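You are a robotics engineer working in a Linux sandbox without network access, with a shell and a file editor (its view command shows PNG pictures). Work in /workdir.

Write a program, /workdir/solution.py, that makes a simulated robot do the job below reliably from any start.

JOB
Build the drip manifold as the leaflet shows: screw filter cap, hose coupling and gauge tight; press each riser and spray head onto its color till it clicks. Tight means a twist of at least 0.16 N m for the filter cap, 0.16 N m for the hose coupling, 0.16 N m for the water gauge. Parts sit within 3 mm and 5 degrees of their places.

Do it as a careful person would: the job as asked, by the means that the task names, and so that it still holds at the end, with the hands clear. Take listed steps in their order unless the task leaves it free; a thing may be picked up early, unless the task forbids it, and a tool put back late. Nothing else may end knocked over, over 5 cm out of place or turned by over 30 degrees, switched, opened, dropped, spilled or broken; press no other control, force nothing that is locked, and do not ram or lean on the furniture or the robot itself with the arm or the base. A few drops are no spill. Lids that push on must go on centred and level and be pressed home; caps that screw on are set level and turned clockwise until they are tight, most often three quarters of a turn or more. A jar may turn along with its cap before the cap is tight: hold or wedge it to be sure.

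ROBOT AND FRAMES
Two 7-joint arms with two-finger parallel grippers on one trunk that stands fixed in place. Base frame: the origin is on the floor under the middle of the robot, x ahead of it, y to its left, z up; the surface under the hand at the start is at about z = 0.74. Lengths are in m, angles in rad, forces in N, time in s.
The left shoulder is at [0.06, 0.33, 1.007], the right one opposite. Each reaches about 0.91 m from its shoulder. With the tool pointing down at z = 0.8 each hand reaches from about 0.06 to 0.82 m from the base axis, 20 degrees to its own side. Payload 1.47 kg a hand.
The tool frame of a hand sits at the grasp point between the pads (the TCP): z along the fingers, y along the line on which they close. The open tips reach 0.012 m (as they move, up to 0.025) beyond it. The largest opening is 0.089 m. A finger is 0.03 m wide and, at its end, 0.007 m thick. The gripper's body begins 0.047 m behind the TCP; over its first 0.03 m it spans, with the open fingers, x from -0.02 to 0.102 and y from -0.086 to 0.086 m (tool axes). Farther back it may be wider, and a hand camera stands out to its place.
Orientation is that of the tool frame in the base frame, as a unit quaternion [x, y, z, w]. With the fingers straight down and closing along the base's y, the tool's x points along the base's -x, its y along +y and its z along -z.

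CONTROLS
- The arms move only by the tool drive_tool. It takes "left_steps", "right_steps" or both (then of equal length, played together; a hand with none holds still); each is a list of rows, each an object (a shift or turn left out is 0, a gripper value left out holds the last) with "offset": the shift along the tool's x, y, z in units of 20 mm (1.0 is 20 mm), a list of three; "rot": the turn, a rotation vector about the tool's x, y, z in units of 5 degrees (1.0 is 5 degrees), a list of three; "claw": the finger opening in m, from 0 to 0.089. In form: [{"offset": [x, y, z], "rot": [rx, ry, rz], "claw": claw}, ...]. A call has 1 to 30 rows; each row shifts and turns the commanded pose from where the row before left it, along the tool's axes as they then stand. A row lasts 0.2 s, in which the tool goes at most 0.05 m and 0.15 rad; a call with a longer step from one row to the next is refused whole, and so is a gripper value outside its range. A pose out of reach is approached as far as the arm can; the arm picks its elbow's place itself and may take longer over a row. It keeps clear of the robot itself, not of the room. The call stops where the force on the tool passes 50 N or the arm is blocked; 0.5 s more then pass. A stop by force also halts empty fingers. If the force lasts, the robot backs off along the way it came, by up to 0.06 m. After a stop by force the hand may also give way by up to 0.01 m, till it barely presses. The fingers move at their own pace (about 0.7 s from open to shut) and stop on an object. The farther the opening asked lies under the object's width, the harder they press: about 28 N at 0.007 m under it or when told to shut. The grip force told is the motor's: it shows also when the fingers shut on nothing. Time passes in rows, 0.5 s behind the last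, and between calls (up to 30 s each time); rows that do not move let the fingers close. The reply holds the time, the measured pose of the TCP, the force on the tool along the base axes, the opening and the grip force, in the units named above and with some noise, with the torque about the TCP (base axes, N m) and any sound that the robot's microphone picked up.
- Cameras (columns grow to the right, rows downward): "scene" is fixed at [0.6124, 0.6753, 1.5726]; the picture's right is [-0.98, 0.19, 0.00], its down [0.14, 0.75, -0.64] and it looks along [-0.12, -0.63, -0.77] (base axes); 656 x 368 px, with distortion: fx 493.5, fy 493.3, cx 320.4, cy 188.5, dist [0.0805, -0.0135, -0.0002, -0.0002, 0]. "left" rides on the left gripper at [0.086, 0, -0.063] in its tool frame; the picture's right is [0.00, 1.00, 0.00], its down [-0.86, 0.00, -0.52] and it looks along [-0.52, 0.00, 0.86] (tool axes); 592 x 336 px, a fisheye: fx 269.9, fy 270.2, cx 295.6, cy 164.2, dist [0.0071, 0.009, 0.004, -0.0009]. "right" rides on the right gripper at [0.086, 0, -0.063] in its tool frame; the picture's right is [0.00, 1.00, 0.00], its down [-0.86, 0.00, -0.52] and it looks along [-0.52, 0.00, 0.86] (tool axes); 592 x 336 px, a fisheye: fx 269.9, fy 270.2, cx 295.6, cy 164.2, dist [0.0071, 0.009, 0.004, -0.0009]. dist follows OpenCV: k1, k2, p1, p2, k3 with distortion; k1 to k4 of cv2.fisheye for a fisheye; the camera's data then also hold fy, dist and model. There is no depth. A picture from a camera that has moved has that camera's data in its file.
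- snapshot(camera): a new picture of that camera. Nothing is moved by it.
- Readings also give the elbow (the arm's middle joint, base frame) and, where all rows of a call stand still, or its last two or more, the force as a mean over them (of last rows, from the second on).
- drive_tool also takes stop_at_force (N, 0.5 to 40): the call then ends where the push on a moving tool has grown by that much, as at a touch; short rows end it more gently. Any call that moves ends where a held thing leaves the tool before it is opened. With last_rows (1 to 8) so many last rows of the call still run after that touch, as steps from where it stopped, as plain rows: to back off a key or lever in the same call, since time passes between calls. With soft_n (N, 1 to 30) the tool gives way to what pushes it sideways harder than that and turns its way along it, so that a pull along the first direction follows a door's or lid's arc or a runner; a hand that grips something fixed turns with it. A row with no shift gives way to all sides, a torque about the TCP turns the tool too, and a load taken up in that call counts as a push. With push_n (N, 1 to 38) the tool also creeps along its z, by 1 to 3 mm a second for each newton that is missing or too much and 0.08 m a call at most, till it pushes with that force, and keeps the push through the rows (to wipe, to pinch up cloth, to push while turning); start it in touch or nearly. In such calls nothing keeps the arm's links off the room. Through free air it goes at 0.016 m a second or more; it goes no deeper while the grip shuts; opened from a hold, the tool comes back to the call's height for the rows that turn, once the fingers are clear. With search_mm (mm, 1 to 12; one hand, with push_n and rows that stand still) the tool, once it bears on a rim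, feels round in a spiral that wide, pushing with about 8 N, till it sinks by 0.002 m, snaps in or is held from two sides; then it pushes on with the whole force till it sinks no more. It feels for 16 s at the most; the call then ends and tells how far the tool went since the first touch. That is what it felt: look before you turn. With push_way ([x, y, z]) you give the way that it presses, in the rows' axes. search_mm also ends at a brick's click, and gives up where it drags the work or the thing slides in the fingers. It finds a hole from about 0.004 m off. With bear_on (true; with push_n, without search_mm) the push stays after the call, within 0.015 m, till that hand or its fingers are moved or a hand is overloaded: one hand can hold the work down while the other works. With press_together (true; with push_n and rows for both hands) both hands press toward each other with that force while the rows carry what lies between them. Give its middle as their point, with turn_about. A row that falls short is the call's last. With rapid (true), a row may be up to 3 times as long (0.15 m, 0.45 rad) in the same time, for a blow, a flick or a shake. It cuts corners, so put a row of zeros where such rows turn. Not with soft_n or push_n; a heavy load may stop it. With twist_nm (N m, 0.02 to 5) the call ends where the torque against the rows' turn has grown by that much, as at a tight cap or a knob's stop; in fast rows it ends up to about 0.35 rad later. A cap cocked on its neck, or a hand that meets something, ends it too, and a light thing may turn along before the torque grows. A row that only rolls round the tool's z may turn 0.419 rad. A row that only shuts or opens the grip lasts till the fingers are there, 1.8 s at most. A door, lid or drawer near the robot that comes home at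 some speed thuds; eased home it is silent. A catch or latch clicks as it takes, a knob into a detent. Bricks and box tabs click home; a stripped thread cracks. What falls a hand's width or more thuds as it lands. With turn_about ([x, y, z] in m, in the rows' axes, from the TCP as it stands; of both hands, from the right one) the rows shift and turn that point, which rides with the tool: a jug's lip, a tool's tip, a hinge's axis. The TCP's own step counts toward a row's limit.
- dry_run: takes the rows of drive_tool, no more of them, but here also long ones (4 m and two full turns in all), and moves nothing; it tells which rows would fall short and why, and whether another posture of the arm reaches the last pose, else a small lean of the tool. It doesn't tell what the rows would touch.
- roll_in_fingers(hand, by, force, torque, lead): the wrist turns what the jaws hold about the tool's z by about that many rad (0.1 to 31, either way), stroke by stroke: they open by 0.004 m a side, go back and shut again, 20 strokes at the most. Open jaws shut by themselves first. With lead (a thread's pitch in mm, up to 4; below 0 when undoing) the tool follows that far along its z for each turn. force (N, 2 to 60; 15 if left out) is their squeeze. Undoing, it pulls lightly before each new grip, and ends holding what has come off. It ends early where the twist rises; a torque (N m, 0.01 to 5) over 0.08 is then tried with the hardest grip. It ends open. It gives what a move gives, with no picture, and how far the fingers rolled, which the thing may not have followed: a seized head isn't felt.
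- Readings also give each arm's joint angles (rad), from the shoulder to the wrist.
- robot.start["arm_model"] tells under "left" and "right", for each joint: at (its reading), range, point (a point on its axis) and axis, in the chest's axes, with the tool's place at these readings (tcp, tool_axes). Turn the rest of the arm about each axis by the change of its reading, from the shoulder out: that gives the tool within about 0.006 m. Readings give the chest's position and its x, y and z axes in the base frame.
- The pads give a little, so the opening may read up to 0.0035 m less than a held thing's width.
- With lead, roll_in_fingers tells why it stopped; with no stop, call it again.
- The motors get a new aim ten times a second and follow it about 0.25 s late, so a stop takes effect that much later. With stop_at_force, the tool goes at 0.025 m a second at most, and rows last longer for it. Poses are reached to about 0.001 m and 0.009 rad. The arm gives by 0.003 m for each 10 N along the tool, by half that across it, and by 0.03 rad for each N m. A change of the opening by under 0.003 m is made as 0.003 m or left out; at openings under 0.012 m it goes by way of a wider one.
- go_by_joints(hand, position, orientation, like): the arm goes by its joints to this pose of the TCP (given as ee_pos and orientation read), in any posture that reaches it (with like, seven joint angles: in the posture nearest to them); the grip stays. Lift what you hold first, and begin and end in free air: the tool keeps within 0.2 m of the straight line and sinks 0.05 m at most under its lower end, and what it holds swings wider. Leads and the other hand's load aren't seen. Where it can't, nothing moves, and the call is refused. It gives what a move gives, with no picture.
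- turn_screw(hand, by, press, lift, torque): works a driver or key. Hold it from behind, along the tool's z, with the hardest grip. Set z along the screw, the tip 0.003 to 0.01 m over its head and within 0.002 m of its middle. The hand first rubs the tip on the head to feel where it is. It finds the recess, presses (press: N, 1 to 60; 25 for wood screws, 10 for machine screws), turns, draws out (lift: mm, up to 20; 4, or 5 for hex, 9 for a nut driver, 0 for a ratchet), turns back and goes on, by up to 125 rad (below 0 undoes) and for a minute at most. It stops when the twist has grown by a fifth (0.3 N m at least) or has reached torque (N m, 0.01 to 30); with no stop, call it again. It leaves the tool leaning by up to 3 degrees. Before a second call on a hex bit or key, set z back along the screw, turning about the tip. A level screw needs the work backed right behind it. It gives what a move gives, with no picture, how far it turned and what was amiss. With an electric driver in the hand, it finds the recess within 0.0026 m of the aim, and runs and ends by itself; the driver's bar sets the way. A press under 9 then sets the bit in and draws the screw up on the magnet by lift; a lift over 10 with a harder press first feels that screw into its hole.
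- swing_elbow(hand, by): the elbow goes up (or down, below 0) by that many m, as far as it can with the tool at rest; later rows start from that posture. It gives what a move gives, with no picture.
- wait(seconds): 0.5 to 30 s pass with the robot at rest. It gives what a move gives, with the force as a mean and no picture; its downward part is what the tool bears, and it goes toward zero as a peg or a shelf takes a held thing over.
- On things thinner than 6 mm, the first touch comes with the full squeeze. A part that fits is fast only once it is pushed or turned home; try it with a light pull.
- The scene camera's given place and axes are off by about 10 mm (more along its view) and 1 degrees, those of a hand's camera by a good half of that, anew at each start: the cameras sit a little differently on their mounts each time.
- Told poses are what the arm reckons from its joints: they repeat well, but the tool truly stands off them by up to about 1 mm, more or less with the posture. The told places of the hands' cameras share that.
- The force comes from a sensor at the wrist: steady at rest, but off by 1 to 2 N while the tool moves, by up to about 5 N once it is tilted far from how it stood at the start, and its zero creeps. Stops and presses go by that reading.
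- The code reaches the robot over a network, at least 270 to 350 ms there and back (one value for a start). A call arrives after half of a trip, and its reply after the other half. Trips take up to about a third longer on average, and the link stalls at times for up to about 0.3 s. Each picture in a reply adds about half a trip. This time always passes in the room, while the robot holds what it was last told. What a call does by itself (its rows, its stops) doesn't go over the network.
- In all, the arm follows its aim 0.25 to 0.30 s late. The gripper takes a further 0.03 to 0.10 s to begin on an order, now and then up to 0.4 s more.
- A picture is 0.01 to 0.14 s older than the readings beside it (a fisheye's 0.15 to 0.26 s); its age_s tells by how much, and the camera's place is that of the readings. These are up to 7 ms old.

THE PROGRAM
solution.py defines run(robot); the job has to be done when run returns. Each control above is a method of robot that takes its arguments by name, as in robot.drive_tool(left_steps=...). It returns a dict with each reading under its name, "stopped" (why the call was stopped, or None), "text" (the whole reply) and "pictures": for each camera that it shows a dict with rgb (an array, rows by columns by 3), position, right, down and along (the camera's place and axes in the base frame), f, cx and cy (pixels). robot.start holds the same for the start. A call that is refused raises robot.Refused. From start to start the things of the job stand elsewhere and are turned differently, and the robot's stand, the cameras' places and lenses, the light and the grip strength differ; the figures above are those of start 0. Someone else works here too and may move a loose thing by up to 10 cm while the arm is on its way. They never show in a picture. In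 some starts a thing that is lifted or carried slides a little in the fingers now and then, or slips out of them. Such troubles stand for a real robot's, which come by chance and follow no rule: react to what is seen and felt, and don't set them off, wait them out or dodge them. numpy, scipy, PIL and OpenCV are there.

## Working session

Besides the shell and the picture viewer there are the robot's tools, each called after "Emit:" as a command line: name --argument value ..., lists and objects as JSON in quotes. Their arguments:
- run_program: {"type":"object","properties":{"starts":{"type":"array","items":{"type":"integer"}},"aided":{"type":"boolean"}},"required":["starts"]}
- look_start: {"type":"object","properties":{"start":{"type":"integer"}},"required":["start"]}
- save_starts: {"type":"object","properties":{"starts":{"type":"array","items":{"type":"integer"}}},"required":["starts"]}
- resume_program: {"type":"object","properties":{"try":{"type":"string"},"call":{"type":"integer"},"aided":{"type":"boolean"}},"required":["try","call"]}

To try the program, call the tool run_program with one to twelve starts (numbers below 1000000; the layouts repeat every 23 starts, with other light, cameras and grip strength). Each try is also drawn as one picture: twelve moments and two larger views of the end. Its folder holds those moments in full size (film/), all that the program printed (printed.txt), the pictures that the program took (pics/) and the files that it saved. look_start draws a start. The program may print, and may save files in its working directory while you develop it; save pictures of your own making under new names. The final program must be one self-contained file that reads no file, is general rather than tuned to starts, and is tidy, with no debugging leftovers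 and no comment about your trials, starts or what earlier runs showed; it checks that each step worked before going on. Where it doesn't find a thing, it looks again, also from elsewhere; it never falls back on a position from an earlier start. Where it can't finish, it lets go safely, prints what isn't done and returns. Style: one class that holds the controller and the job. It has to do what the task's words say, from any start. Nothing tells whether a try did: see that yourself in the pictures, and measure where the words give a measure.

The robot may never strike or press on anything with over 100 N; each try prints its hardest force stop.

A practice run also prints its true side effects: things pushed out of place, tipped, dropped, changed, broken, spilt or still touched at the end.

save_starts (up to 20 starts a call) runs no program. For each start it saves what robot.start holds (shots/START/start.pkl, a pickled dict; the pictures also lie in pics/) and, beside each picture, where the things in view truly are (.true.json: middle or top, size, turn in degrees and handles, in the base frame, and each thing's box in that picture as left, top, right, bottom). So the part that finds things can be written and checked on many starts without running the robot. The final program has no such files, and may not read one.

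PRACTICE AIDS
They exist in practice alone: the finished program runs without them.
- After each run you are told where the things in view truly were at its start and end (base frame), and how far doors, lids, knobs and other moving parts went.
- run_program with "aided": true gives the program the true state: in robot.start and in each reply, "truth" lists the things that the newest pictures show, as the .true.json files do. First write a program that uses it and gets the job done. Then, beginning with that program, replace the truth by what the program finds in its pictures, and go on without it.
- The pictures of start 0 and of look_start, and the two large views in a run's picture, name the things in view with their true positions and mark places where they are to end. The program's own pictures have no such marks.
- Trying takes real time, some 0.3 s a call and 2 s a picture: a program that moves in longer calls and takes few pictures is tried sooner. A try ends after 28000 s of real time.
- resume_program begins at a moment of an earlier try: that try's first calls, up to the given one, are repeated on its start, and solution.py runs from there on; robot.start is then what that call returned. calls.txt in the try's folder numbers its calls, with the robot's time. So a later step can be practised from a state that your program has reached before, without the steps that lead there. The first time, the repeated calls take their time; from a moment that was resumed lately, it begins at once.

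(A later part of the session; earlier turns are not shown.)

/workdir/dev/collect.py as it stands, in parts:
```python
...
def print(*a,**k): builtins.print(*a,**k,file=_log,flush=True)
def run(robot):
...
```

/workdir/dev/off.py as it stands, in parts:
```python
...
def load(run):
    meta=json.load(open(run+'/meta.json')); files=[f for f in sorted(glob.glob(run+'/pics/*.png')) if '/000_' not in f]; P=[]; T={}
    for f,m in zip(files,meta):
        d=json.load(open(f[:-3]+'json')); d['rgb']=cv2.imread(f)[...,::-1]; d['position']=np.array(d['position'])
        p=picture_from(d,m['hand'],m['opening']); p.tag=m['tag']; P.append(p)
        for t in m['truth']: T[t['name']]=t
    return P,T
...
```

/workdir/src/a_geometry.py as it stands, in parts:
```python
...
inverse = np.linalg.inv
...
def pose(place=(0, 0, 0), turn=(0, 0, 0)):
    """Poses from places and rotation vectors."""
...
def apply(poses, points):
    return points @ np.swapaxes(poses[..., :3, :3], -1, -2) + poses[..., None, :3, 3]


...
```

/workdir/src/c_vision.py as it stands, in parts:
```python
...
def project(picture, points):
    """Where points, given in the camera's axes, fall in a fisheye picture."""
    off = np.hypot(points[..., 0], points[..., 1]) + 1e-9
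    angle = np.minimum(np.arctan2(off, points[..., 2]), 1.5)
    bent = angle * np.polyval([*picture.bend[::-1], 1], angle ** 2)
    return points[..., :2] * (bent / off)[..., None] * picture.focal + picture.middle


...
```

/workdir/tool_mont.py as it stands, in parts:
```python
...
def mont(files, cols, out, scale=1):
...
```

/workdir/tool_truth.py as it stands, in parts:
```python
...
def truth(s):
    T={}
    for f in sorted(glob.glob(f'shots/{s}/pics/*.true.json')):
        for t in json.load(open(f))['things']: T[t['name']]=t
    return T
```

```bash
cd /workdir && cat src/c_vision.py src/e_motion.py dev/collect.py dev/off.py py tool_mont.py tool_truth.py
```

```text
# ---------------------------------------------------------------- pictures and colours

WOOD = np.array([1.2, 1.0, 0.76])
SHADES = {
    'wood': WOOD,
    'shaded wood': 0.6 * WOOD,
    'board': (0.95, 0.60, 0.33),
    'board side': (0.50, 0.27, 0.13),
    'red': (1.00, 0.17, 0.20),
    'pale red': (1.15, 0.38, 0.40),
    'orange': (1.30, 0.62, 0.22),
    'brass': (0.85, 0.60, 0.12),
    'yellow': (1.20, 1.00, 0.20),
    'green': (0.28, 0.72, 0.36),
    'blue': (0.24, 0.42, 0.95),
    'black': (0.15, 0.15, 0.15),
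    'slate': (0.42, 0.44, 0.47),
    'grey': (0.75, 0.78, 0.82),
    'white': (1.25, 1.25, 1.20),
}
PAINTS = {
    'unknown': (),
    'wood': ('wood', 'shaded wood'),
    'board': ('board', 'board side'),
    'red': ('red', 'pale red'),
    'orange': ('orange',),
    'brass': ('brass', 'yellow', 'board side'),
    'yellow': ('yellow', 'brass'),
    'green': ('green',),
    'blue': ('blue',),
    'black': ('black', 'slate'),
    'grey': ('slate', 'grey'),
    'white': ('white', 'grey'),
}
PAINT_NUMBER = {name: k for k, name in enumerate(PAINTS)}
MIXTURES = np.array([[shade in shades for shade in SHADES] for shades in PAINTS.values()], np.float32)


def tone(colours):
    """Hue, saturation and brightness in units in which the shades lie about evenly apart."""
    total = colours.sum(-1, keepdims=True)
    return np.concatenate([(colours - total / 3) / (total + 0.25) / 0.04, np.log(total + 0.3) / 0.3], -1)


SHADE_TONES = tone(np.array(list(SHADES.values()), np.float32))


def shades_of(colours):
    """For each colour, the share that every shade has in it."""
    fit = tone(colours) @ SHADE_TONES.T - 0.5 * (SHADE_TONES ** 2).sum(1)
    shares = np.exp(fit - fit.max(-1, keepdims=True))
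    return shares / shares.sum(-1, keepdims=True)


def picture_from(data, hand, opening):
    """A picture with its lens, the told pose of its camera, and gains that even out the light."""
    rgb = np.ascontiguousarray(data['rgb'])
    pixels = rgb[::4, ::4].reshape(-1, 3).astype(float)
    ratios = pixels / (pixels[:, 1:2] + 1)
    wood = pixels[(np.abs(ratios - WOOD) < 0.12).all(1) & (pixels[:, 1] > 70) & (pixels[:, 0] < 252)]
    if len(wood) < 100:
        wood = 180 * WOOD[None]
    gains = WOOD / np.median(wood / wood[:, 1:2], 0) / np.percentile(wood[:, 1], 60)
    turn = Rotation.from_matrix(np.transpose([data['right'], data['down'], data['along']]))
    told = pose(1000 * (data['position'] - TABLE), turn.as_rotvec())
    return Record(rgb=rgb, gains=gains.astype(np.float32), hand=hand, opening=opening, told=told,
                  camera=told, tool=told @ inverse(CAMERA), bend=np.array(data['dist']),
                  focal=np.array([data['f'], data['fy']]), middle=np.array([data['cx'], data['cy']]))


def project(picture, points):
    """Where points, given in the camera's axes, fall in a fisheye picture."""
    off = np.hypot(points[..., 0], points[..., 1]) + 1e-9
    angle = np.minimum(np.arctan2(off, points[..., 2]), 1.5)
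    bent = angle * np.polyval([*picture.bend[::-1], 1], angle ** 2)
    return points[..., :2] * (bent / off)[..., None] * picture.focal + picture.middle


def in_view(picture, pixels, border=2):
    size = np.array(picture.rgb.shape[1::-1])
    inside = ((pixels > border) & (pixels < size - 1 - border)).all(-1)
    return inside & (length(pixels - picture.middle) < 295 - border)


def colours_at(picture, pixels):
    """The evened colours at a two-dimensional array of pixel positions."""
    return cv2.remap(picture.rgb, pixels.astype(np.float32), None, cv2.INTER_LINEAR) * picture.gains


def finger_shape(opening):
    inner, tip, shape = opening / 2, fingertip(opening), []
    for at in about(Z, (0, 180)):
        shape += [box((-16, inner + 0.7, tip - 12), (16, inner + 9, tip + 1.5), at=at),
                  box((-16, inner + 0.7, tip - 45), (16, inner + 17, tip - 8), at=at),
                  box((-17, inner - 8, -80), (17, inner + 40, tip - 38), at=at)]
    return shape


# ---------------------------------------------------------------- matching shapes with pictures

def cast(shape, eye, ways):
    """For rays from the eye, the distance to the nearest face of the shape, and its paint."""
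    nearest, paint = np.full(len(ways), np.inf), np.zeros(len(ways), int)
    for piece in shape:
        turn = piece.pose[:3, :3]
        start, way = (eye - place_of(piece.pose)) @ turn, ways @ turn + 1e-12
        if piece.profile is None:
            walls = (piece.bounds[:, None] - start) / way
            near, far = walls.min(0).max(1), walls.max(0).min(1)
            hits = np.where((near < far) & (near > 0), near, np.inf)[:, None]
        else:
            (low, radius), (rise, swell) = piece.profile[:-1].T, np.diff(piece.profile, axis=0).T
            rise = np.where(rise == 0, 0.02, rise)
            width, growth = radius + swell / rise * (start[2] - low), swell / rise * way[:, 2:]
            a = (way[:, :2] ** 2).sum(1, keepdims=True) - growth ** 2
            b = way[:, :2] @ start[:2, None] - width * growth
            gap = b ** 2 - a * (start[:2] @ start[:2] - width ** 2)
            root = np.sqrt(np.maximum(gap, 0))
            both = np.array([-b - root, -b + root]) / a
            share = (start[2] + both * way[:, 2:] - low) / rise
            hits = np.where((gap > 0) & (share >= 0) & (share <= 1) & (both > 0), both, np.inf).min(0)
        distance = hits.min(1)
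        closer = distance < nearest
        nearest[closer] = distance[closer]
        paint[closer] = np.array([PAINT_NUMBER[name] for name in piece.paints])[hits.argmin(1)[closer]]
    return nearest, paint


def edges_of(piece, eye):
    """Points and directions along every line of the piece that may show as an edge."""
    if piece.profile is None:
        corners = grid(*piece.bounds.T)
        lines = [(corners[k], corners[k + bit]) for k in range(8) for bit in (1, 2, 4) if not k & bit]
        points, ways, spacing = [], [], 12
    else:
        x, y, height = apply(inverse(piece.pose), eye[None])[0]
        facing, away = np.arctan2(y, x), np.hypot(x, y) + 1e-9
        lines, points, ways, spacing = [], [], [], 2.5
        for level, radius in piece.profile[piece.profile[:, 1] > 0]:
            angles = np.linspace(0, 2 * np.pi, int(min(2.4 * radius + 4, 44)), endpoint=False)
            out = np.stack([np.cos(angles), np.sin(angles), 0 * angles], 1)
            points.append(radius * out + level * Z)
            ways.append(out[:, [1, 0, 2]] * (-1, 1, 0))
        for (low, radius), (high, top) in zip(piece.profile, piece.profile[1:]):
            cosine = (radius + (top - radius) / (high - low + 1e-9) * (height - low)) / away
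            if high > low and abs(cosine) < 1:
                for angle in facing + np.arccos(cosine) * np.array([-1, 1]):
                    out = np.array([np.cos(angle), np.sin(angle), 0])
                    lines.append((radius * out + low * Z, top * out + high * Z))
    for begin, end in lines:
        count = int(min(length(end - begin) / spacing + 0.5, 20))
        points.append(begin + (np.arange(count)[:, None] + 0.5) / max(count, 1) * (end - begin))
        ways.append(np.repeat([end - begin], count, 0))
    return apply(piece.pose, np.vstack(points)), np.vstack(ways) @ piece.pose[:3, :3].T


def outline(shape, seen_at, picture, in_the_way=(), border=6):
    """The edges between paints that a shape shows when it stands at this pose before the camera."""
    eye = place_of(inverse(seen_at))
    points, ways = map(np.vstack, zip(*(edges_of(piece, eye) for piece in shape)))
    pixels = project(picture, apply(seen_at, points))
    keep = in_view(picture, pixels, border)
    points, ways, pixels = points[keep], ways[keep], pixels[keep]
    aside = 0.3 * unit(np.cross(ways, points - eye))
    depths, paints = (np.reshape(answer, (2, -1)) for answer in cast(
        shape, eye, unit(np.vstack([points - aside, points + aside]) - eye)))
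    distance = length(points - eye)
    keep = (paints[0] != paints[1]) & (np.abs(depths.min(0) - distance) < 4)
    blockers = moved(finger_shape(picture.opening), inverse(picture.camera) @ picture.tool)
    blockers += moved(in_the_way, inverse(picture.camera))
    keep[keep] = cast(blockers, np.zeros(3), unit(apply(seen_at, points[keep])))[0] > distance[keep]
    points, pixels, paints = points[keep], pixels[keep], paints[:, keep]
    along = unit(project(picture, apply(seen_at, points + 0.3 * unit(ways[keep]))) - pixels)
    normals = along[:, ::-1] * (1, -1)
    beside = project(picture, apply(seen_at, points + aside[keep])) - pixels
    normals *= np.sign((normals * beside).sum(1))[:, None]
    change = (MIXTURES[paints[1]] - MIXTURES[paints[0]]) / np.maximum((paints > 0).sum(0), 1)[:, None]
    return Record(points=points, pixels=pixels, normals=normals, change=change)


def search_edges(picture, edges, reach):
    """How far along its normal each edge is found, and how well the colours there bear it out."""
    steps = np.arange(-2 * reach - 3, 2 * reach + 4) / 2
    colours = colours_at(picture, edges.pixels[:, None] + steps[:, None] * edges.normals[:, None])
    side = np.einsum('nms,ns->nm', shades_of(colours), edges.change)
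    support = np.maximum(side[:, 6:] - side[:, :-6], 0)
    slope = length(colours[:, 2:] - colours[:, :-2])
    best = (support * slope[:, 2:-2] * np.exp(-(steps[3:-3] / reach) ** 2)).argmax(1)
    rows = np.arange(len(best))
    before, peak, after = (slope[rows, best + k] for k in (1, 2, 3))
    fine = np.clip((after - before) / np.maximum(2 * peak - before - after, 1e-3) / 4, -0.5, 0.5)
    return steps[best + 3] + fine, support[rows, best]


def align(shape, pictures, seen_at, spread, reaches=(4, 2, 2), in_the_way=()):
    """Fit numbers, expected within the spread round zero, so that the shape matches the pictures.

    seen_at(numbers, picture) is the shape's pose before that picture's camera. Returns the numbers
    and a score from 0 to 1: the share of the shape's edges that the pictures show in place.
    """
    spread = np.asarray(spread, float)
    numbers, score = np.zeros(len(spread)), 0.0
    for reach in reaches:
        effects, misses, weights = [], [], []
        for picture in pictures:
            poses = seen_at(numbers + np.vstack([0 * spread, 0.01 * np.diag(spread)]), picture)
            edges = outline(shape, poses[0], picture, in_the_way, reach + 2)
            if len(edges.points) >= 8:
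                shifts = project(picture, apply(poses[1:], edges.points)) - edges.pixels
                effects.append(100 * (shifts * edges.normals).sum(2).T)
                miss, weight = search_edges(picture, edges, reach)
                misses.append(miss)
                weights.append(weight)
        if not effects:
            return numbers, 0.0
        effect, miss, weight = map(np.concatenate, (effects, misses, weights))
        left = miss
        for scale in np.geomspace(reach, max(reach / 5, 0.5), 5):
            trust = effect.T * weight / (1 + (left / scale) ** 2)
            step = np.linalg.solve(trust @ effect + np.eye(len(spread)), trust @ miss - numbers / spread)
            left = miss - effect @ step
        numbers = numbers + step * spread
        score = (weight * np.exp(-(left / 1.5) ** 2)).sum() / (len(weight) + 5)
    return numbers, score


class Assembler:
    """The controller of the two arms, and the job."""

    def __init__(self, robot):
        self.robot = robot
        self.state = robot.start
        self.arms = {hand: arm_from(robot.start, hand) for hand in HANDS}
        self.load = {hand: np.zeros((0, 3)) for hand in HANDS}

    # ------------------------------------------------------------ readings and calls

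    def tool(self, hand):
        turn = Rotation.from_quat(self.state[hand + '_orientation']).as_rotvec()
        return pose(1000 * (self.state[hand + '_ee_pos'] - TABLE), turn)

    def joints(self, hand):
        return np.array(self.state[hand + '_joint angles'])

    def opening(self, hand):
        return 1000 * self.state[hand + '_width']

    def drive(self, hand, rows, **options):
        """Play the rows; tell why they were stopped, if they were."""
        for first in range(0, len(rows), 30):
            self.state = self.robot.drive_tool(**{hand + '_steps': rows[first:first + 30]}, **options)
            if self.state['stopped']:
                break
        return self.state['stopped']

    def move(self, hand, goal, start=None, step=45.0, **options):
        """Go straight to the goal."""
        start = self.tool(hand) if start is None else start
        return self.drive(hand, rows_along(divided([start, goal], step)), **options)

    def grip(self, hand, opening):
        self.drive(hand, [{'claw': min(opening, OPEN) / 1000}])

    # ------------------------------------------------------------ getting about

    def crowding(self, hand, maps, tools, opening, joints=None):
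        """A cost for how near the hand, and with joints the arm, comes to things; inf at a touch."""
        tests = [(apply(tools, finger_points(opening)), 2, 6, True),
                 (apply(tools, body_points(opening)), 6, 16, False)]
        if joints is not None:
            tests = [(link_points(self.arms[hand], joints), 56, 80, False)]
        cost = np.zeros(len(tools))
        for points, least, liked, on_table in tests:
            cost += np.minimum(intrusion(maps, points, liked, on_table) / (liked - least), 1.5)
            cost[intrusion(maps, points, least, on_table) > 0] = np.inf
        return cost

    def postures(self, hand, maps, tools):
        """For each tool pose the best joint angles, and their cost (inf where there are none)."""
        arm, now = self.arms[hand], self.joints(hand)
        aim = place_of(tools) - arm.points[0]
        seeds = np.tile([[0, 0.3, 0, 1.7, 0, 1.2, 0], [0, 0.3, 0, 2.0, 1.6, 1.2, 0],
                         [0, 0.3, 0, 2.0, -1.6, 1.2, 0], [*now[:6], 0]], (len(tools), 1, 1))
        seeds[:, :3, 0] = np.arctan2(aim[:, 1], aim[:, 0])[:, None] * arm.axes[0, 2]
        goals = np.repeat(tools, 4, 0)
        joints, reached = backward(arm, goals, seeds.reshape(-1, 7))
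        strain = np.maximum(np.abs(joints - (0, 0.3, 0, 1.65, 0, 0.9, 0))
                            - (1.5, 0.7, 0.7, 0.85, 2.2, 1.3, 2.6), 0)
        cost = (self.crowding(hand, maps, goals, 0, joints) + 3 * strain.sum(1)
                + 0.25 * np.abs(joints - now).max(1) + np.where(reached, 0, np.inf))
        best = cost.reshape(-1, 4).argmin(1) + 4 * np.arange(len(tools))
        return joints[best], cost[best]

    def routes(self, hand, maps, goal, joints):
        """Clear paths to the goal that follow an even change of the joints, the best first."""
        arm, start, now = self.arms[hand], self.tool(hand), self.joints(hand)
        trial = forward(arm, np.linspace(now, joints, 13))[0]
        moves = inverse(trial[:-1]) @ trial[1:]
        count = 12 * max(length(place_of(moves)).max() / 43, length(turn_of(moves)).max() / 0.13)
        along = np.linspace(now, joints, int(count) + 2)
        direct = np.array([start, *forward(arm, along[1:-1])[0], goal])
        inward = unit((arm.points[0] - place_of(direct)) * (1, 1, 0))
        opening, found = self.opening(hand), []
        parts = np.vstack([finger_points(opening), body_points(opening), self.load[hand]])
        for level in (0, 80, 110, 140, 170, 200, 235, 270, 310, 350):
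            lift = np.maximum(level - direct[:, 2, 3], 0)[:, None]
            over = pose(lift * (Z + 0.25 * inward)) @ direct
            bent, reached = backward(arm, over, along, 8)
            path = divided([start, *over, goal])
            path = path[np.append(True, np.abs(np.diff(path, axis=0)).max((1, 2)) > 1e-6)]
            points = apply(divided(path, 12, 0.07)[1:], parts)
            links = link_points(arm, bent[1:])
            if (reached[1:] | (lift[1:, 0] == 0)).all() and not intrusion(maps, points, 2).any():
                near = (intrusion(maps, points, 16) > 0).sum() + 5 * (intrusion(maps, points, 6) > 0).sum()
                found.append((near + 5 * (intrusion(maps, links, 56) > 0).sum() + level / 200, path))
        return [path for _, path in sorted(found, key=lambda entry: entry[0])]

    def travel(self, hand, maps, goal, joints):
        """Take the hand through free air to the goal; tell whether it got there."""
        for path in self.routes(hand, maps, goal, joints)[:2]:
            coarse = path[np.unique(np.linspace(0, len(path) - 1, 31).round().astype(int))]
            verdict = self.robot.dry_run(**{hand + '_steps': rows_along(coarse)})['text']
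            if 'fall short' not in verdict:
                return not self.drive(hand, rows_along(path) + [{}])
            print(verdict)
        return False

    def viewpoints(self, hand, maps, target, distance, yaw=None, pitch=10):
        """Tool poses, with their joints, from which the camera sees the target, the best first."""
        angles = grid(np.arange(0, 360, 15), (-20, -10, 0, 10, 20, 30, 40))
        tools = about(Z, angles[:, 0]) @ POINTING_DOWN @ about(Y, angles[:, 1])
        tools = pose(target - place_of(tools @ CAMERA @ pose(distance * Z))) @ tools
        sight = target + np.linspace(0.1, 1, 40)[:, None] * (place_of(tools @ CAMERA) - target)[:, None]
        hand_points = apply(tools, np.vstack([finger_points(OPEN), body_points(OPEN)]))
        joints, cost = self.postures(hand, maps, tools)
        cost += np.abs(angles[:, 1] - pitch) / 15
        if yaw is not None:
            cost += np.abs((angles[:, 0] - yaw + 180) % 360 - 180) / 15
        cost[(intrusion(maps, sight, 0) > 0) | (intrusion(maps, hand_points, 16) > 0)] = np.inf
        return [(tools[k], joints[k]) for k in np.argsort(cost)[:3] if np.isfinite(cost[k])]

    def park(self, hand, maps):
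        shoulder = self.arms[hand].points[0]
        goal = pose((shoulder[0] + 230, 1.45 * shoulder[1], 330)) @ about(
            Z, 90 * np.sign(shoulder[1])) @ POINTING_DOWN
        if length(place_of(goal - self.tool(hand))) > 30:
            self.travel(hand, maps, goal, self.postures(hand, maps, goal[None])[0][0])
import builtins, time, json, os
_log=open('log.txt','w')
def print(*a,**k): builtins.print(*a,**k,file=_log,flush=True)
def run(robot):
    np.set_printoptions(linewidth=200,suppress=True,precision=2)
    A=Assembler(robot); truth={t['name']:t for t in robot.start['truth']}
    m=truth['drip manifold']; base=pose((*(1000*np.array(m['centre'][:2])),0))@about(Z,m['yaw'])
    print('pid',os.getpid(),os.cpu_count(),time.process_time())
    shape=[box((-900,-400,0),(500,400,45)),box((-180,-45,0),(180,45,80)),box((200,-240,0),(380,140,120))]+[box((x0,55+z/2-10,0),(x1,300,z)) for z in range(20,281,20) for x0,x1 in ((-245,245),(-900,-430))]
    maps=widened(heights_of(moved(shape,base))); meta=[]
    def snap(hand,tag):
        r=robot.snapshot(camera=hand)
        meta.append({'hand':hand,'tag':tag,'opening':A.opening(hand),'truth':r['truth'],'joints':A.joints(hand).tolist(),'tool':A.tool(hand).tolist()}); json.dump(meta,open('meta.json','w'))
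    def view(hand,target,dist,yaw,pitch,tag):
        t=time.process_time(); t0=A.state['time']
        for k,(tool,q) in enumerate(A.viewpoints(hand,maps,apply(base,np.array([target],float))[0],dist,yaw,pitch)):
            if A.travel(hand,maps,tool,q):
                print(hand,tag,k,'yaw',yaw,round(np.degrees(np.arctan2(-tool[1,0],-tool[0,0]))),'pitch',pitch,round(np.degrees(np.arcsin(tool[2,0]))),'plan',q,'got',A.joints(hand)-q,'err',place_of(A.tool(hand)-tool),'dt',round(A.state['time']-t0,1),'cpu',round(time.process_time()-t,2))
                return snap(hand,tag)
        print(hand,tag,'FAILED',target,yaw,pitch)
    front=m['yaw']+90
    A.park('right',maps)
    for hand,s in (('left',1),('right',-1)):
        x=-20 if s>0 else 70
        view(hand,(-s*320,60,130),200,0,10,'far')
        view(hand,(x,0,85),180,0,0,'cal')
        view(hand,(-s*100,-130,130),220,s*45,30,'far')
        view(hand,(x,0,85),170,s*90,20,'cal')
        view(hand,(-s*330,-40,130),200,s*135,15,'far')
        view(hand,(x,0,85),180,s*180,25,'cal')
        view(hand,(x,0,85),180,s*270,5,'cal')
        A.park(hand,maps); print('parked',A.tool(hand)[:3,3],A.joints(hand),A.state['time'])
import glob,json,pickle,time
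for f in ('a_geometry','b_shapes','b2_parts','c_vision'): exec(open(f'src/{f}.py').read())
from tool_mont import mont
np.set_printoptions(linewidth=200,suppress=True,precision=2)
RUNS=sorted(glob.glob('runs/01[45]_*'))
def load(run):
    meta=json.load(open(run+'/meta.json')); files=[f for f in sorted(glob.glob(run+'/pics/*.png')) if '/000_' not in f]; P=[]; T={}
    for f,m in zip(files,meta):
        d=json.load(open(f[:-3]+'json')); d['rgb']=cv2.imread(f)[...,::-1]; d['position']=np.array(d['position'])
        p=picture_from(d,m['hand'],m['opening']); p.tag=m['tag']; P.append(p)
        for t in m['truth']: T[t['name']]=t
    return P,T
def starts(run):
    P=[]
    for h in HANDS:
        d=json.load(open(f'{run}/pics/000_{h}.json')); d['rgb']=cv2.imread(f'{run}/pics/000_{h}.png')[...,::-1]; P.append(picture_from(d,h,88.7))
    return P
def tpose(t): return pose((*(1000*np.array(t['centre'][:2])),0))@about(Z,t['yaw'])
def draw(picture,shape,at,k=4,roi=None,in_the_way=(),size=None):
    e=outline(shape,inverse(picture.camera)@at,picture,in_the_way)
    im=np.clip(picture.rgb*picture.gains*175,0,255).astype(np.uint8)[...,::-1]
    if not len(e.points): return np.zeros((50,50,3),np.uint8)
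    lo=e.pixels.min(0)-8; hi=e.pixels.max(0)+8
    if roi is not None: c=project(picture,apply(inverse(picture.camera)@at,np.array([roi[0]],float)))[0]; lo=c-roi[1]; hi=c+roi[1]
    if size: c=(lo+hi)/2; r=(hi-lo).max()/2; lo=c-r; hi=c+r; k=size/(2*r)
    out=cv2.warpAffine(np.ascontiguousarray(im),np.array([[k,0,-k*lo[0]],[0,k,-k*lo[1]]]),tuple(int(round(v)) for v in (hi-lo)*k),flags=cv2.INTER_CUBIC)
    miss,w=search_edges(picture,e,2)
    for u,ww in zip(e.pixels,w): cv2.circle(out,tuple(int(round(v*8)) for v in (u-lo)*k),9,(255,255,255) if ww>.4 else (255,0,255),-1,cv2.LINE_AA,3)
    return out
#!/bin/bash
cd /workdir; PYTHONPATH=$PYTHONPATH:/workdir exec python3 "$@"
import cv2, numpy as np, sys
def mont(files, cols, out, scale=1):
    ims=[cv2.imread(f) if isinstance(f,str) else f for f in files]
    h=max(i.shape[0] for i in ims); w=max(i.shape[1] for i in ims)
    rows=(len(ims)+cols-1)//cols
    M=np.zeros((rows*h,cols*w,3),np.uint8)
    for k,i in enumerate(ims):
        M[k//cols*h:k//cols*h+i.shape[0],k%cols*w:k%cols*w+i.shape[1]]=i
    if scale!=1: M=cv2.resize(M,None,fx=scale,fy=scale,interpolation=cv2.INTER_CUBIC)
    cv2.imwrite(out,M)
import glob, pickle
def snaps(run,pat='*'):
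    return [pickle.load(open(f,'rb')) for f in sorted(glob.glob(glob.glob('runs/%03d_*'%run)[0]+'/snap_*_%s.pkl'%pat))]
def bgr(d): return np.ascontiguousarray(d['pic']['rgb'][...,::-1])
import json, glob, numpy as np
def truth(s):
    T={}
    for f in sorted(glob.glob(f'shots/{s}/pics/*.true.json')):
        for t in json.load(open(f))['things']: T[t['name']]=t
    return T
```

View /workdir/start0/pics/000_scene.png

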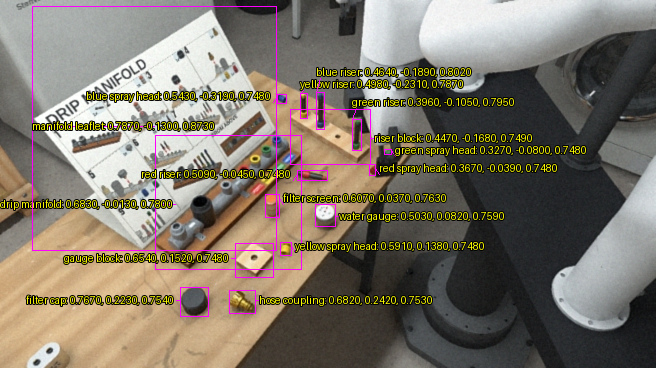

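```bash
cd /workdir && cat > t.py <<'E'
exec(open('dev/off.py').read())
fs=sorted(glob.glob('runs/015_start120/pics/*.png'))
print(fs)
mont([f for f in fs if 'scene' not in f][:12],3,'v/a.png')
E
./py t.py; cat runs/015_start120/log.txt | cut -c1-150; ./py -c "
import tool_truth,json
T=tool_truth.truth(5)
for k,t in T.items(): print(json.dumps(t)[:330])"
```

```text
['runs/015_start120/pics/000_left.png', 'runs/015_start120/pics/000_right.png', 'runs/015_start120/pics/000_scene.png', 'runs/015_start120/pics/008_left.png', 'runs/015_start120/pics/014_left.png', 'runs/015_start120/pics/017_left.png', 'runs/015_start120/pics/021_left.png', 'runs/015_start120/pics/024_left.png', 'runs/015_start120/pics/028_left.png', 'runs/015_start120/pics/031_left.png', 'runs/015_start120/pics/038_right.png', 'runs/015_start120/pics/042_right.png', 'runs/015_start120/pics/046_right.png', 'runs/015_start120/pics/049_right.png', 'runs/015_start120/pics/053_right.png', 'runs/015_start120/pics/056_right.png', 'runs/015_start120/pics/060_right.png']
pid 2649 2 0.26042692
left far 0 yaw 0 0 pitch 10 0 plan [ 0.2   0.69 -0.63  1.15  0.39  1.42  2.76] got [ 0.05  0.03 -0.1  -0.    0.07  0.02 -0.04] err [-0.06 -0.3  -0.03]
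left cal 0 yaw 0 0 pitch 0 0 plan [ 0.12  0.49  0.23  1.54 -0.12  1.13 -2.76] got [-0.13  0.03  0.17 -0.01 -0.09  0.02  0.06] err [ 0.52  0.1  -0.31] 
left far 0 yaw 45 45 pitch 30 30 plan [-0.38  0.36  0.42  1.56  0.24  1.62 -2.34] got [ 0.08 -0.02 -0.1   0.01  0.04  0.   -0.02] err [-0.55 -0.64  0.
left cal 0 yaw 90 90 pitch 20 20 plan [ 0.33  0.46 -0.22  1.65  0.52  1.05 -1.7 ] got [-0.38  0.    0.46  0.01 -0.23 -0.06  0.13] err [ 0.15 -0.1  -0.
left far 0 yaw 135 135 pitch 15 20 plan [-0.38  0.16  0.01  1.88  0.38  1.   -1.36] got [ 0.06 -0.01 -0.07  0.01  0.01 -0.   -0.01] err [-1.11 -0.31  
left cal 0 yaw 180 180 pitch 25 20 plan [ 0.55  0.24 -0.22  2.03 -0.12  0.56  0.44] got [-0.23 -0.    0.24 -0.01 -0.1   0.01  0.07] err [ 0.62  0.   -
left cal 0 yaw 270 -90 pitch 5 0 plan [ 0.48  0.51 -0.24  1.51  0.13  1.14  1.79] got [-0.06 -0.01  0.07  0.01 -0.04 -0.01  0.02] err [0.75 0.54 0.59]
parked [289.2 478.3 329.8] [ 0.17 -0.83 -0.46  2.33 -0.34  1.58 -1.74] 57.8
right far 0 yaw 0 0 pitch 10 0 plan [ 0.07  0.59  0.22  1.21 -0.12  1.36 -2.86] got [ 0.44  0.04 -0.68 -0.02  0.39  0.02 -0.2 ] err [ 1.11 -1.7  -1.83
right cal 0 yaw 0 0 pitch 0 0 plan [ 0.6   0.91 -0.    0.83  0.    1.4  -2.54] got [ 0.16  0.02 -0.35 -0.    0.28  0.01 -0.11] err [0.19 0.19 1.49] dt
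right far 0 yaw -45 -45 pitch 30 30 plan [ 0.6   0.52 -0.27  1.32  0.6   1.57 -2.08] got [ 0.07  0.01 -0.1  -0.    0.05  0.02 -0.02] err [-0.16 -0.2  
right cal 0 yaw -90 -90 pitch 20 20 plan [ 0.74  0.71 -0.4   1.32  0.66  1.09 -1.42] got [ 0.07  0.02 -0.1  -0.01  0.07  0.03 -0.03] err [-0.28  0.99 
right far 0 yaw -135 -135 pitch 15 20 plan [ 0.25  0.01 -0.1   2.09  0.29  0.77 -0.82] got [ 0.73  0.01 -0.73 -0.    0.02  0.   -0.02] err [ 0.31 -0.3
right cal 0 yaw -180 180 pitch 25 20 plan [ 1.13  0.64 -0.6   1.53  0.18  0.79  0.57] got [ 0.15  0.09 -0.22 -0.01  0.22  0.03 -0.12] err [ 0.09  0.19
right cal 0 yaw -270 90 pitch 5 0 plan [ 0.7   0.94 -0.27  0.8   0.22  1.42  2.08] got [ 0.18  0.11 -0.54 -0.05  0.46  0.1  -0.14] err [ 0.52 -0.65 -0
parked [ 289.3 -478.1  327.3] [ 0.51 -0.99 -0.62  2.31 -0.51  1.7  -1.51] 94.0
{"name": "drip manifold", "centre": [0.639, 0.129, 0.78], "size": [0.36, 0.09, 0.08], "yaw": -91.0, "tilt": 0, "foot_top_z": [0.74, 0.82], "box": [207, 150, 348, 271]}
{"name": "filter screen", "centre": [0.535, 0.14, 0.763], "size": [0.026, 0.026, 0.046], "yaw": 92.0, "tilt": 0, "foot_top_z": [0.74, 0.786], "box": [316, 210, 328, 235]}
{"name": "filter cap", "centre": [0.479, 0.374, 0.754], "size": [0.044, 0.044, 0.028], "yaw": -48.0, "tilt": 0, "foot_top_z": [0.74, 0.768], "box": [255, 305, 284, 338]}
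{"name": "hose coupling", "centre": [0.478, 0.301, 0.753], "size": [0.03, 0.03, 0.04], "yaw": 69.0, "tilt": 104, "foot_top_z": [0.734, 0.773], "box": [285, 278, 312, 303]}
{"name": "water gauge", "centre": [0.673, 0.366, 0.759], "size": [0.042, 0.042, 0.038], "yaw": 167.0, "tilt": 0, "foot_top_z": [0.74, 0.778], "box": [175, 250, 200, 275]}
{"name": "red riser", "centre": [0.751, -0.191, 0.748], "size": [0.018, 0.018, 0.066], "yaw": -106.0, "tilt": 95, "foot_top_z": [0.735, 0.761], "box": [312, 120, 336, 131]}
{"name": "red spray head", "centre": [0.529, 0.041, 0.748], "size": [0.017, 0.017, 0.021], "yaw": 67.0, "tilt": 90, "foot_top_z": [0.74, 0.757], "box": [344, 198, 357, 209]}
{"name": "yellow riser", "centre": [0.651, -0.147, 0.787], "size": [0.018, 0.018, 0.081], "yaw": -90.0, "tilt": 0, "foot_top_z": [0.747, 0.828], "box": [346, 135, 352, 143]}
{"name": "yellow spray head", "centre": [0.527, -0.071, 0.748], "size": [0.017, 0.017, 0.021], "yaw": 26.0, "tilt": 90, "foot_top_z": [0.74, 0.757], "box": [372, 173, 382, 181]}
{"name": "green riser", "centre": [0.489, -0.147, 0.795], "size": [0.018, 0.018, 0.096], "yaw": -90.0, "tilt": 0, "foot_top_z": [0.747, 0.843], "box": [403, 132, 413, 165]}
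{"name": "green spray head", "centre": [0.463, 0.098, 0.748], "size": [0.017, 0.017, 0.021], "yaw": -8.0, "tilt": 90, "foot_top_z": [0.74, 0.757], "box": [357, 225, 370, 237]}
{"name": "blue riser", "centre": [0.597, -0.147, 0.802], "size": [0.018, 0.018, 0.111], "yaw": -90.0, "tilt": 0, "foot_top_z": [0.747, 0.858], "box": [363, 139, 371, 151]}
{"name": "blue spray head", "centre": [0.717, -0.144, 0.748], "size": [0.017, 0.017, 0.021], "yaw": -96.0, "tilt": 90, "foot_top_z": [0.74, 0.757], "box": [320, 133, 330, 143]}
{"name": "gauge block", "centre": [0.505, 0.22, 0.748], "size": [0.05, 0.05, 0.017], "yaw": -90.0, "tilt": 0, "foot_top_z": [0.74, 0.757], "box": [292, 242, 329, 276]}
{"name": "riser block", "centre": [0.57, -0.147, 0.749], "size": [0.048, 0.21, 0.019], "yaw": -90.0, "tilt": 0, "foot_top_z": [0.74, 0.759], "box": [334, 137, 421, 178]}
{"name": "manifold leaflet", "centre": [0.799, 0.115, 0.873], "size": [0.42, 0.193, 0.265], "yaw": -90.0, "tilt": 0, "foot_top_z": [0.74, 1.005], "box": [104, 30, 319, 251]}
```

View /workdir/v/a.png

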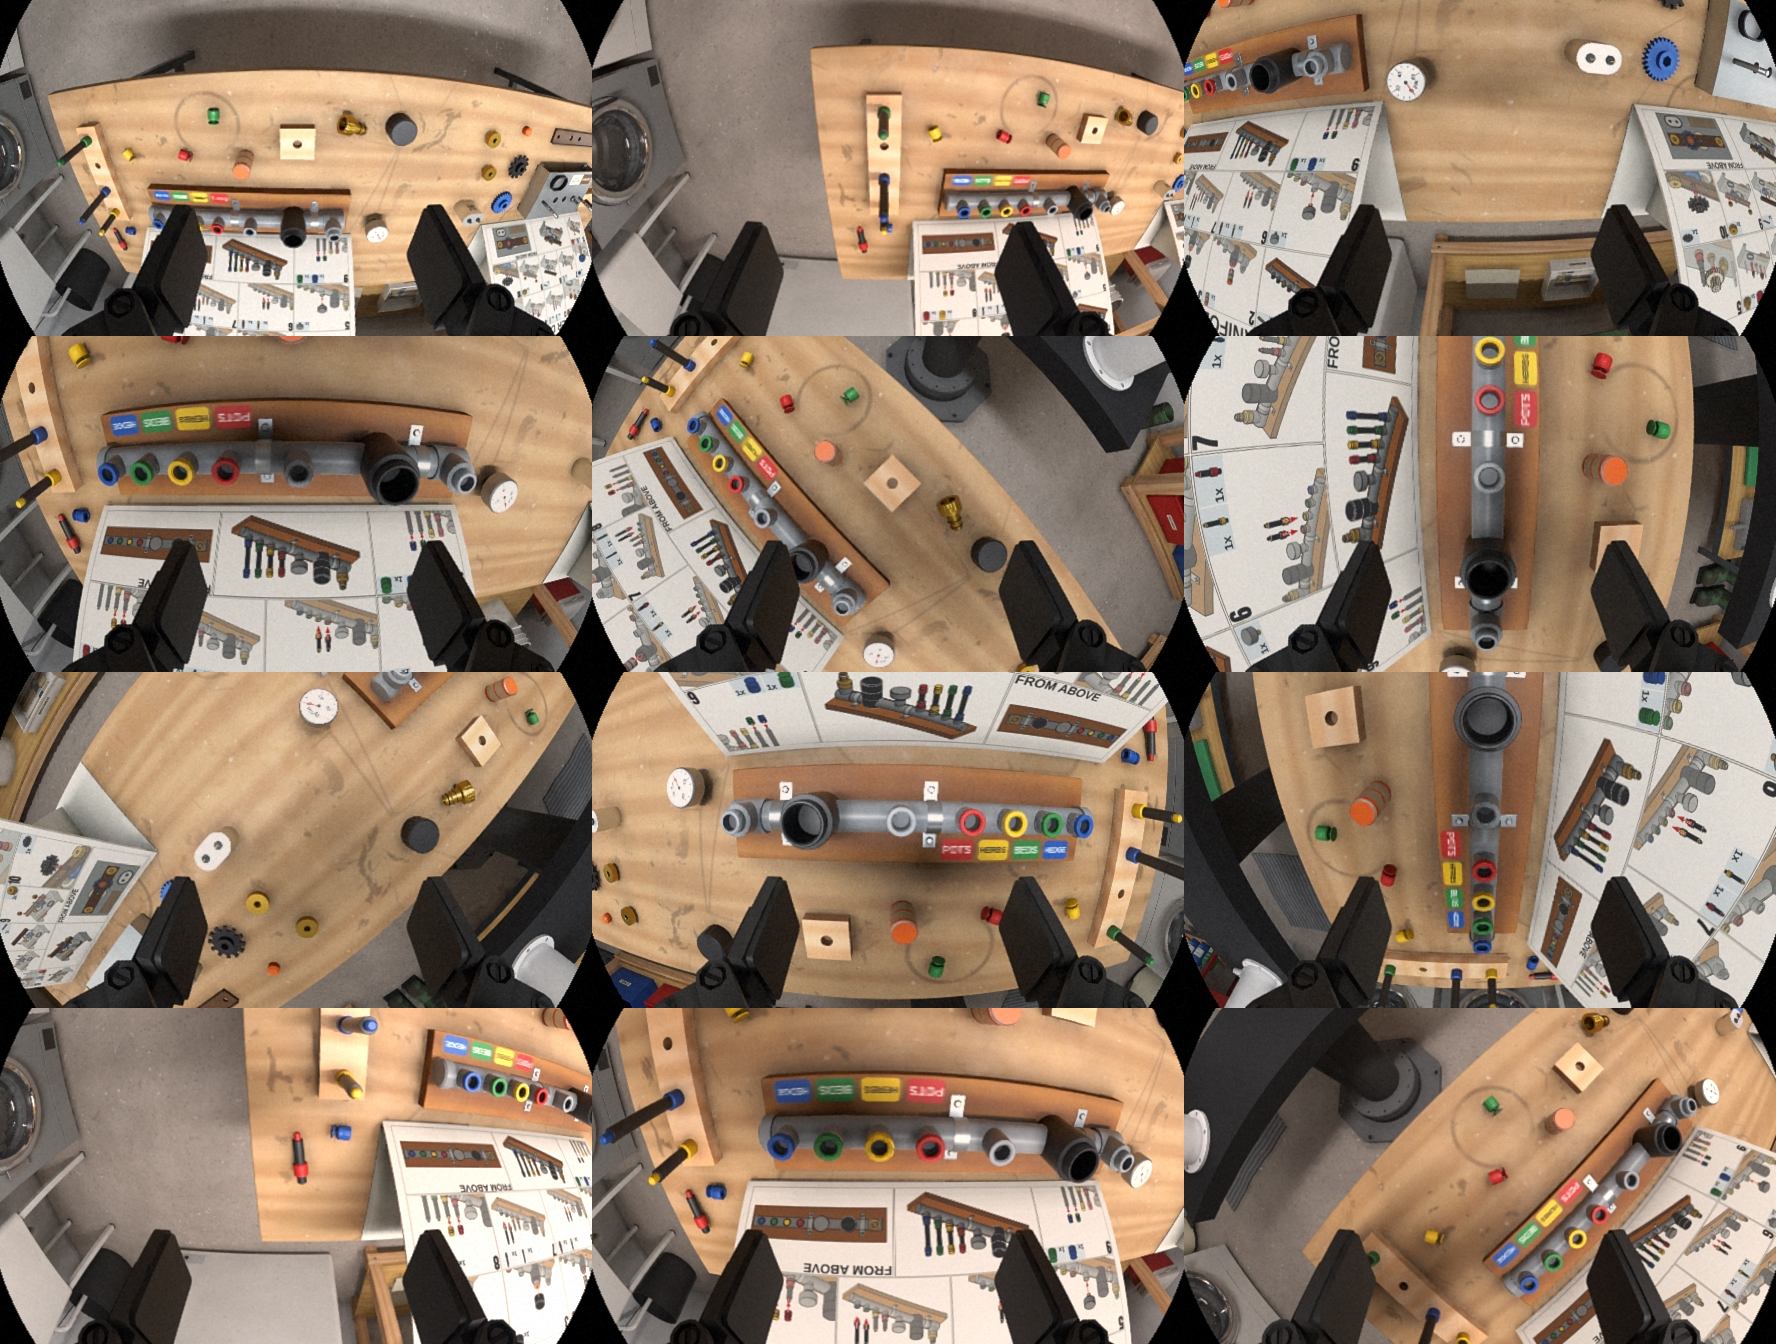

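```bash
cd /workdir && cat >> dev/off.py <<'E'
def cal(run):
    P,T=load(run); base,cams=pickle.load(open('/tmp/cal_%s.pkl'%run.split('start')[1],'rb'))
    for p,c in zip(P,cams): p.camera=c
    return P,T,base
def rect(p,frame,xr,yr,k=4):
    xs=np.arange(xr[0],xr[1],1/k); ys=np.arange(yr[1],yr[0],-1/k)
    pts=np.stack([*np.meshgrid(xs,ys),np.zeros((len(ys),len(xs)))],-1)
    px=project(p,apply(inverse(p.camera)@frame,pts.reshape(-1,3)).reshape(pts.shape))
    im=np.clip(cv2.remap(p.rgb,px.astype(np.float32),None,cv2.INTER_CUBIC)*p.gains*175,0,255).astype(np.uint8)[...,::-1].copy()
    for x in range(int(np.ceil(xr[0]/10))*10,int(xr[1]),10):
        for y in range(int(np.ceil(yr[0]/10))*10,int(yr[1]),10):
            cv2.circle(im,(int((x-xr[0])*k),int((yr[1]-y)*k)),2 if x%50==0 and y%50==0 else 1,(255,255,0),-1)
        if x%50==0: cv2.putText(im,str(x),(int((x-xr[0])*k),12),0,.4,(255,0,0))
    return im
E
cat > t.py <<'E'
exec(open('dev/off.py').read())
P,T,base=cal('runs/015_start120')
print(len(P))
mont([rect(P[i],base@pose(16*Z),(-200,200),(-55,55),4.4) for i in (1,5,8,12)],1,'v/a.png')
E
./py t.py
```

```text
14
```

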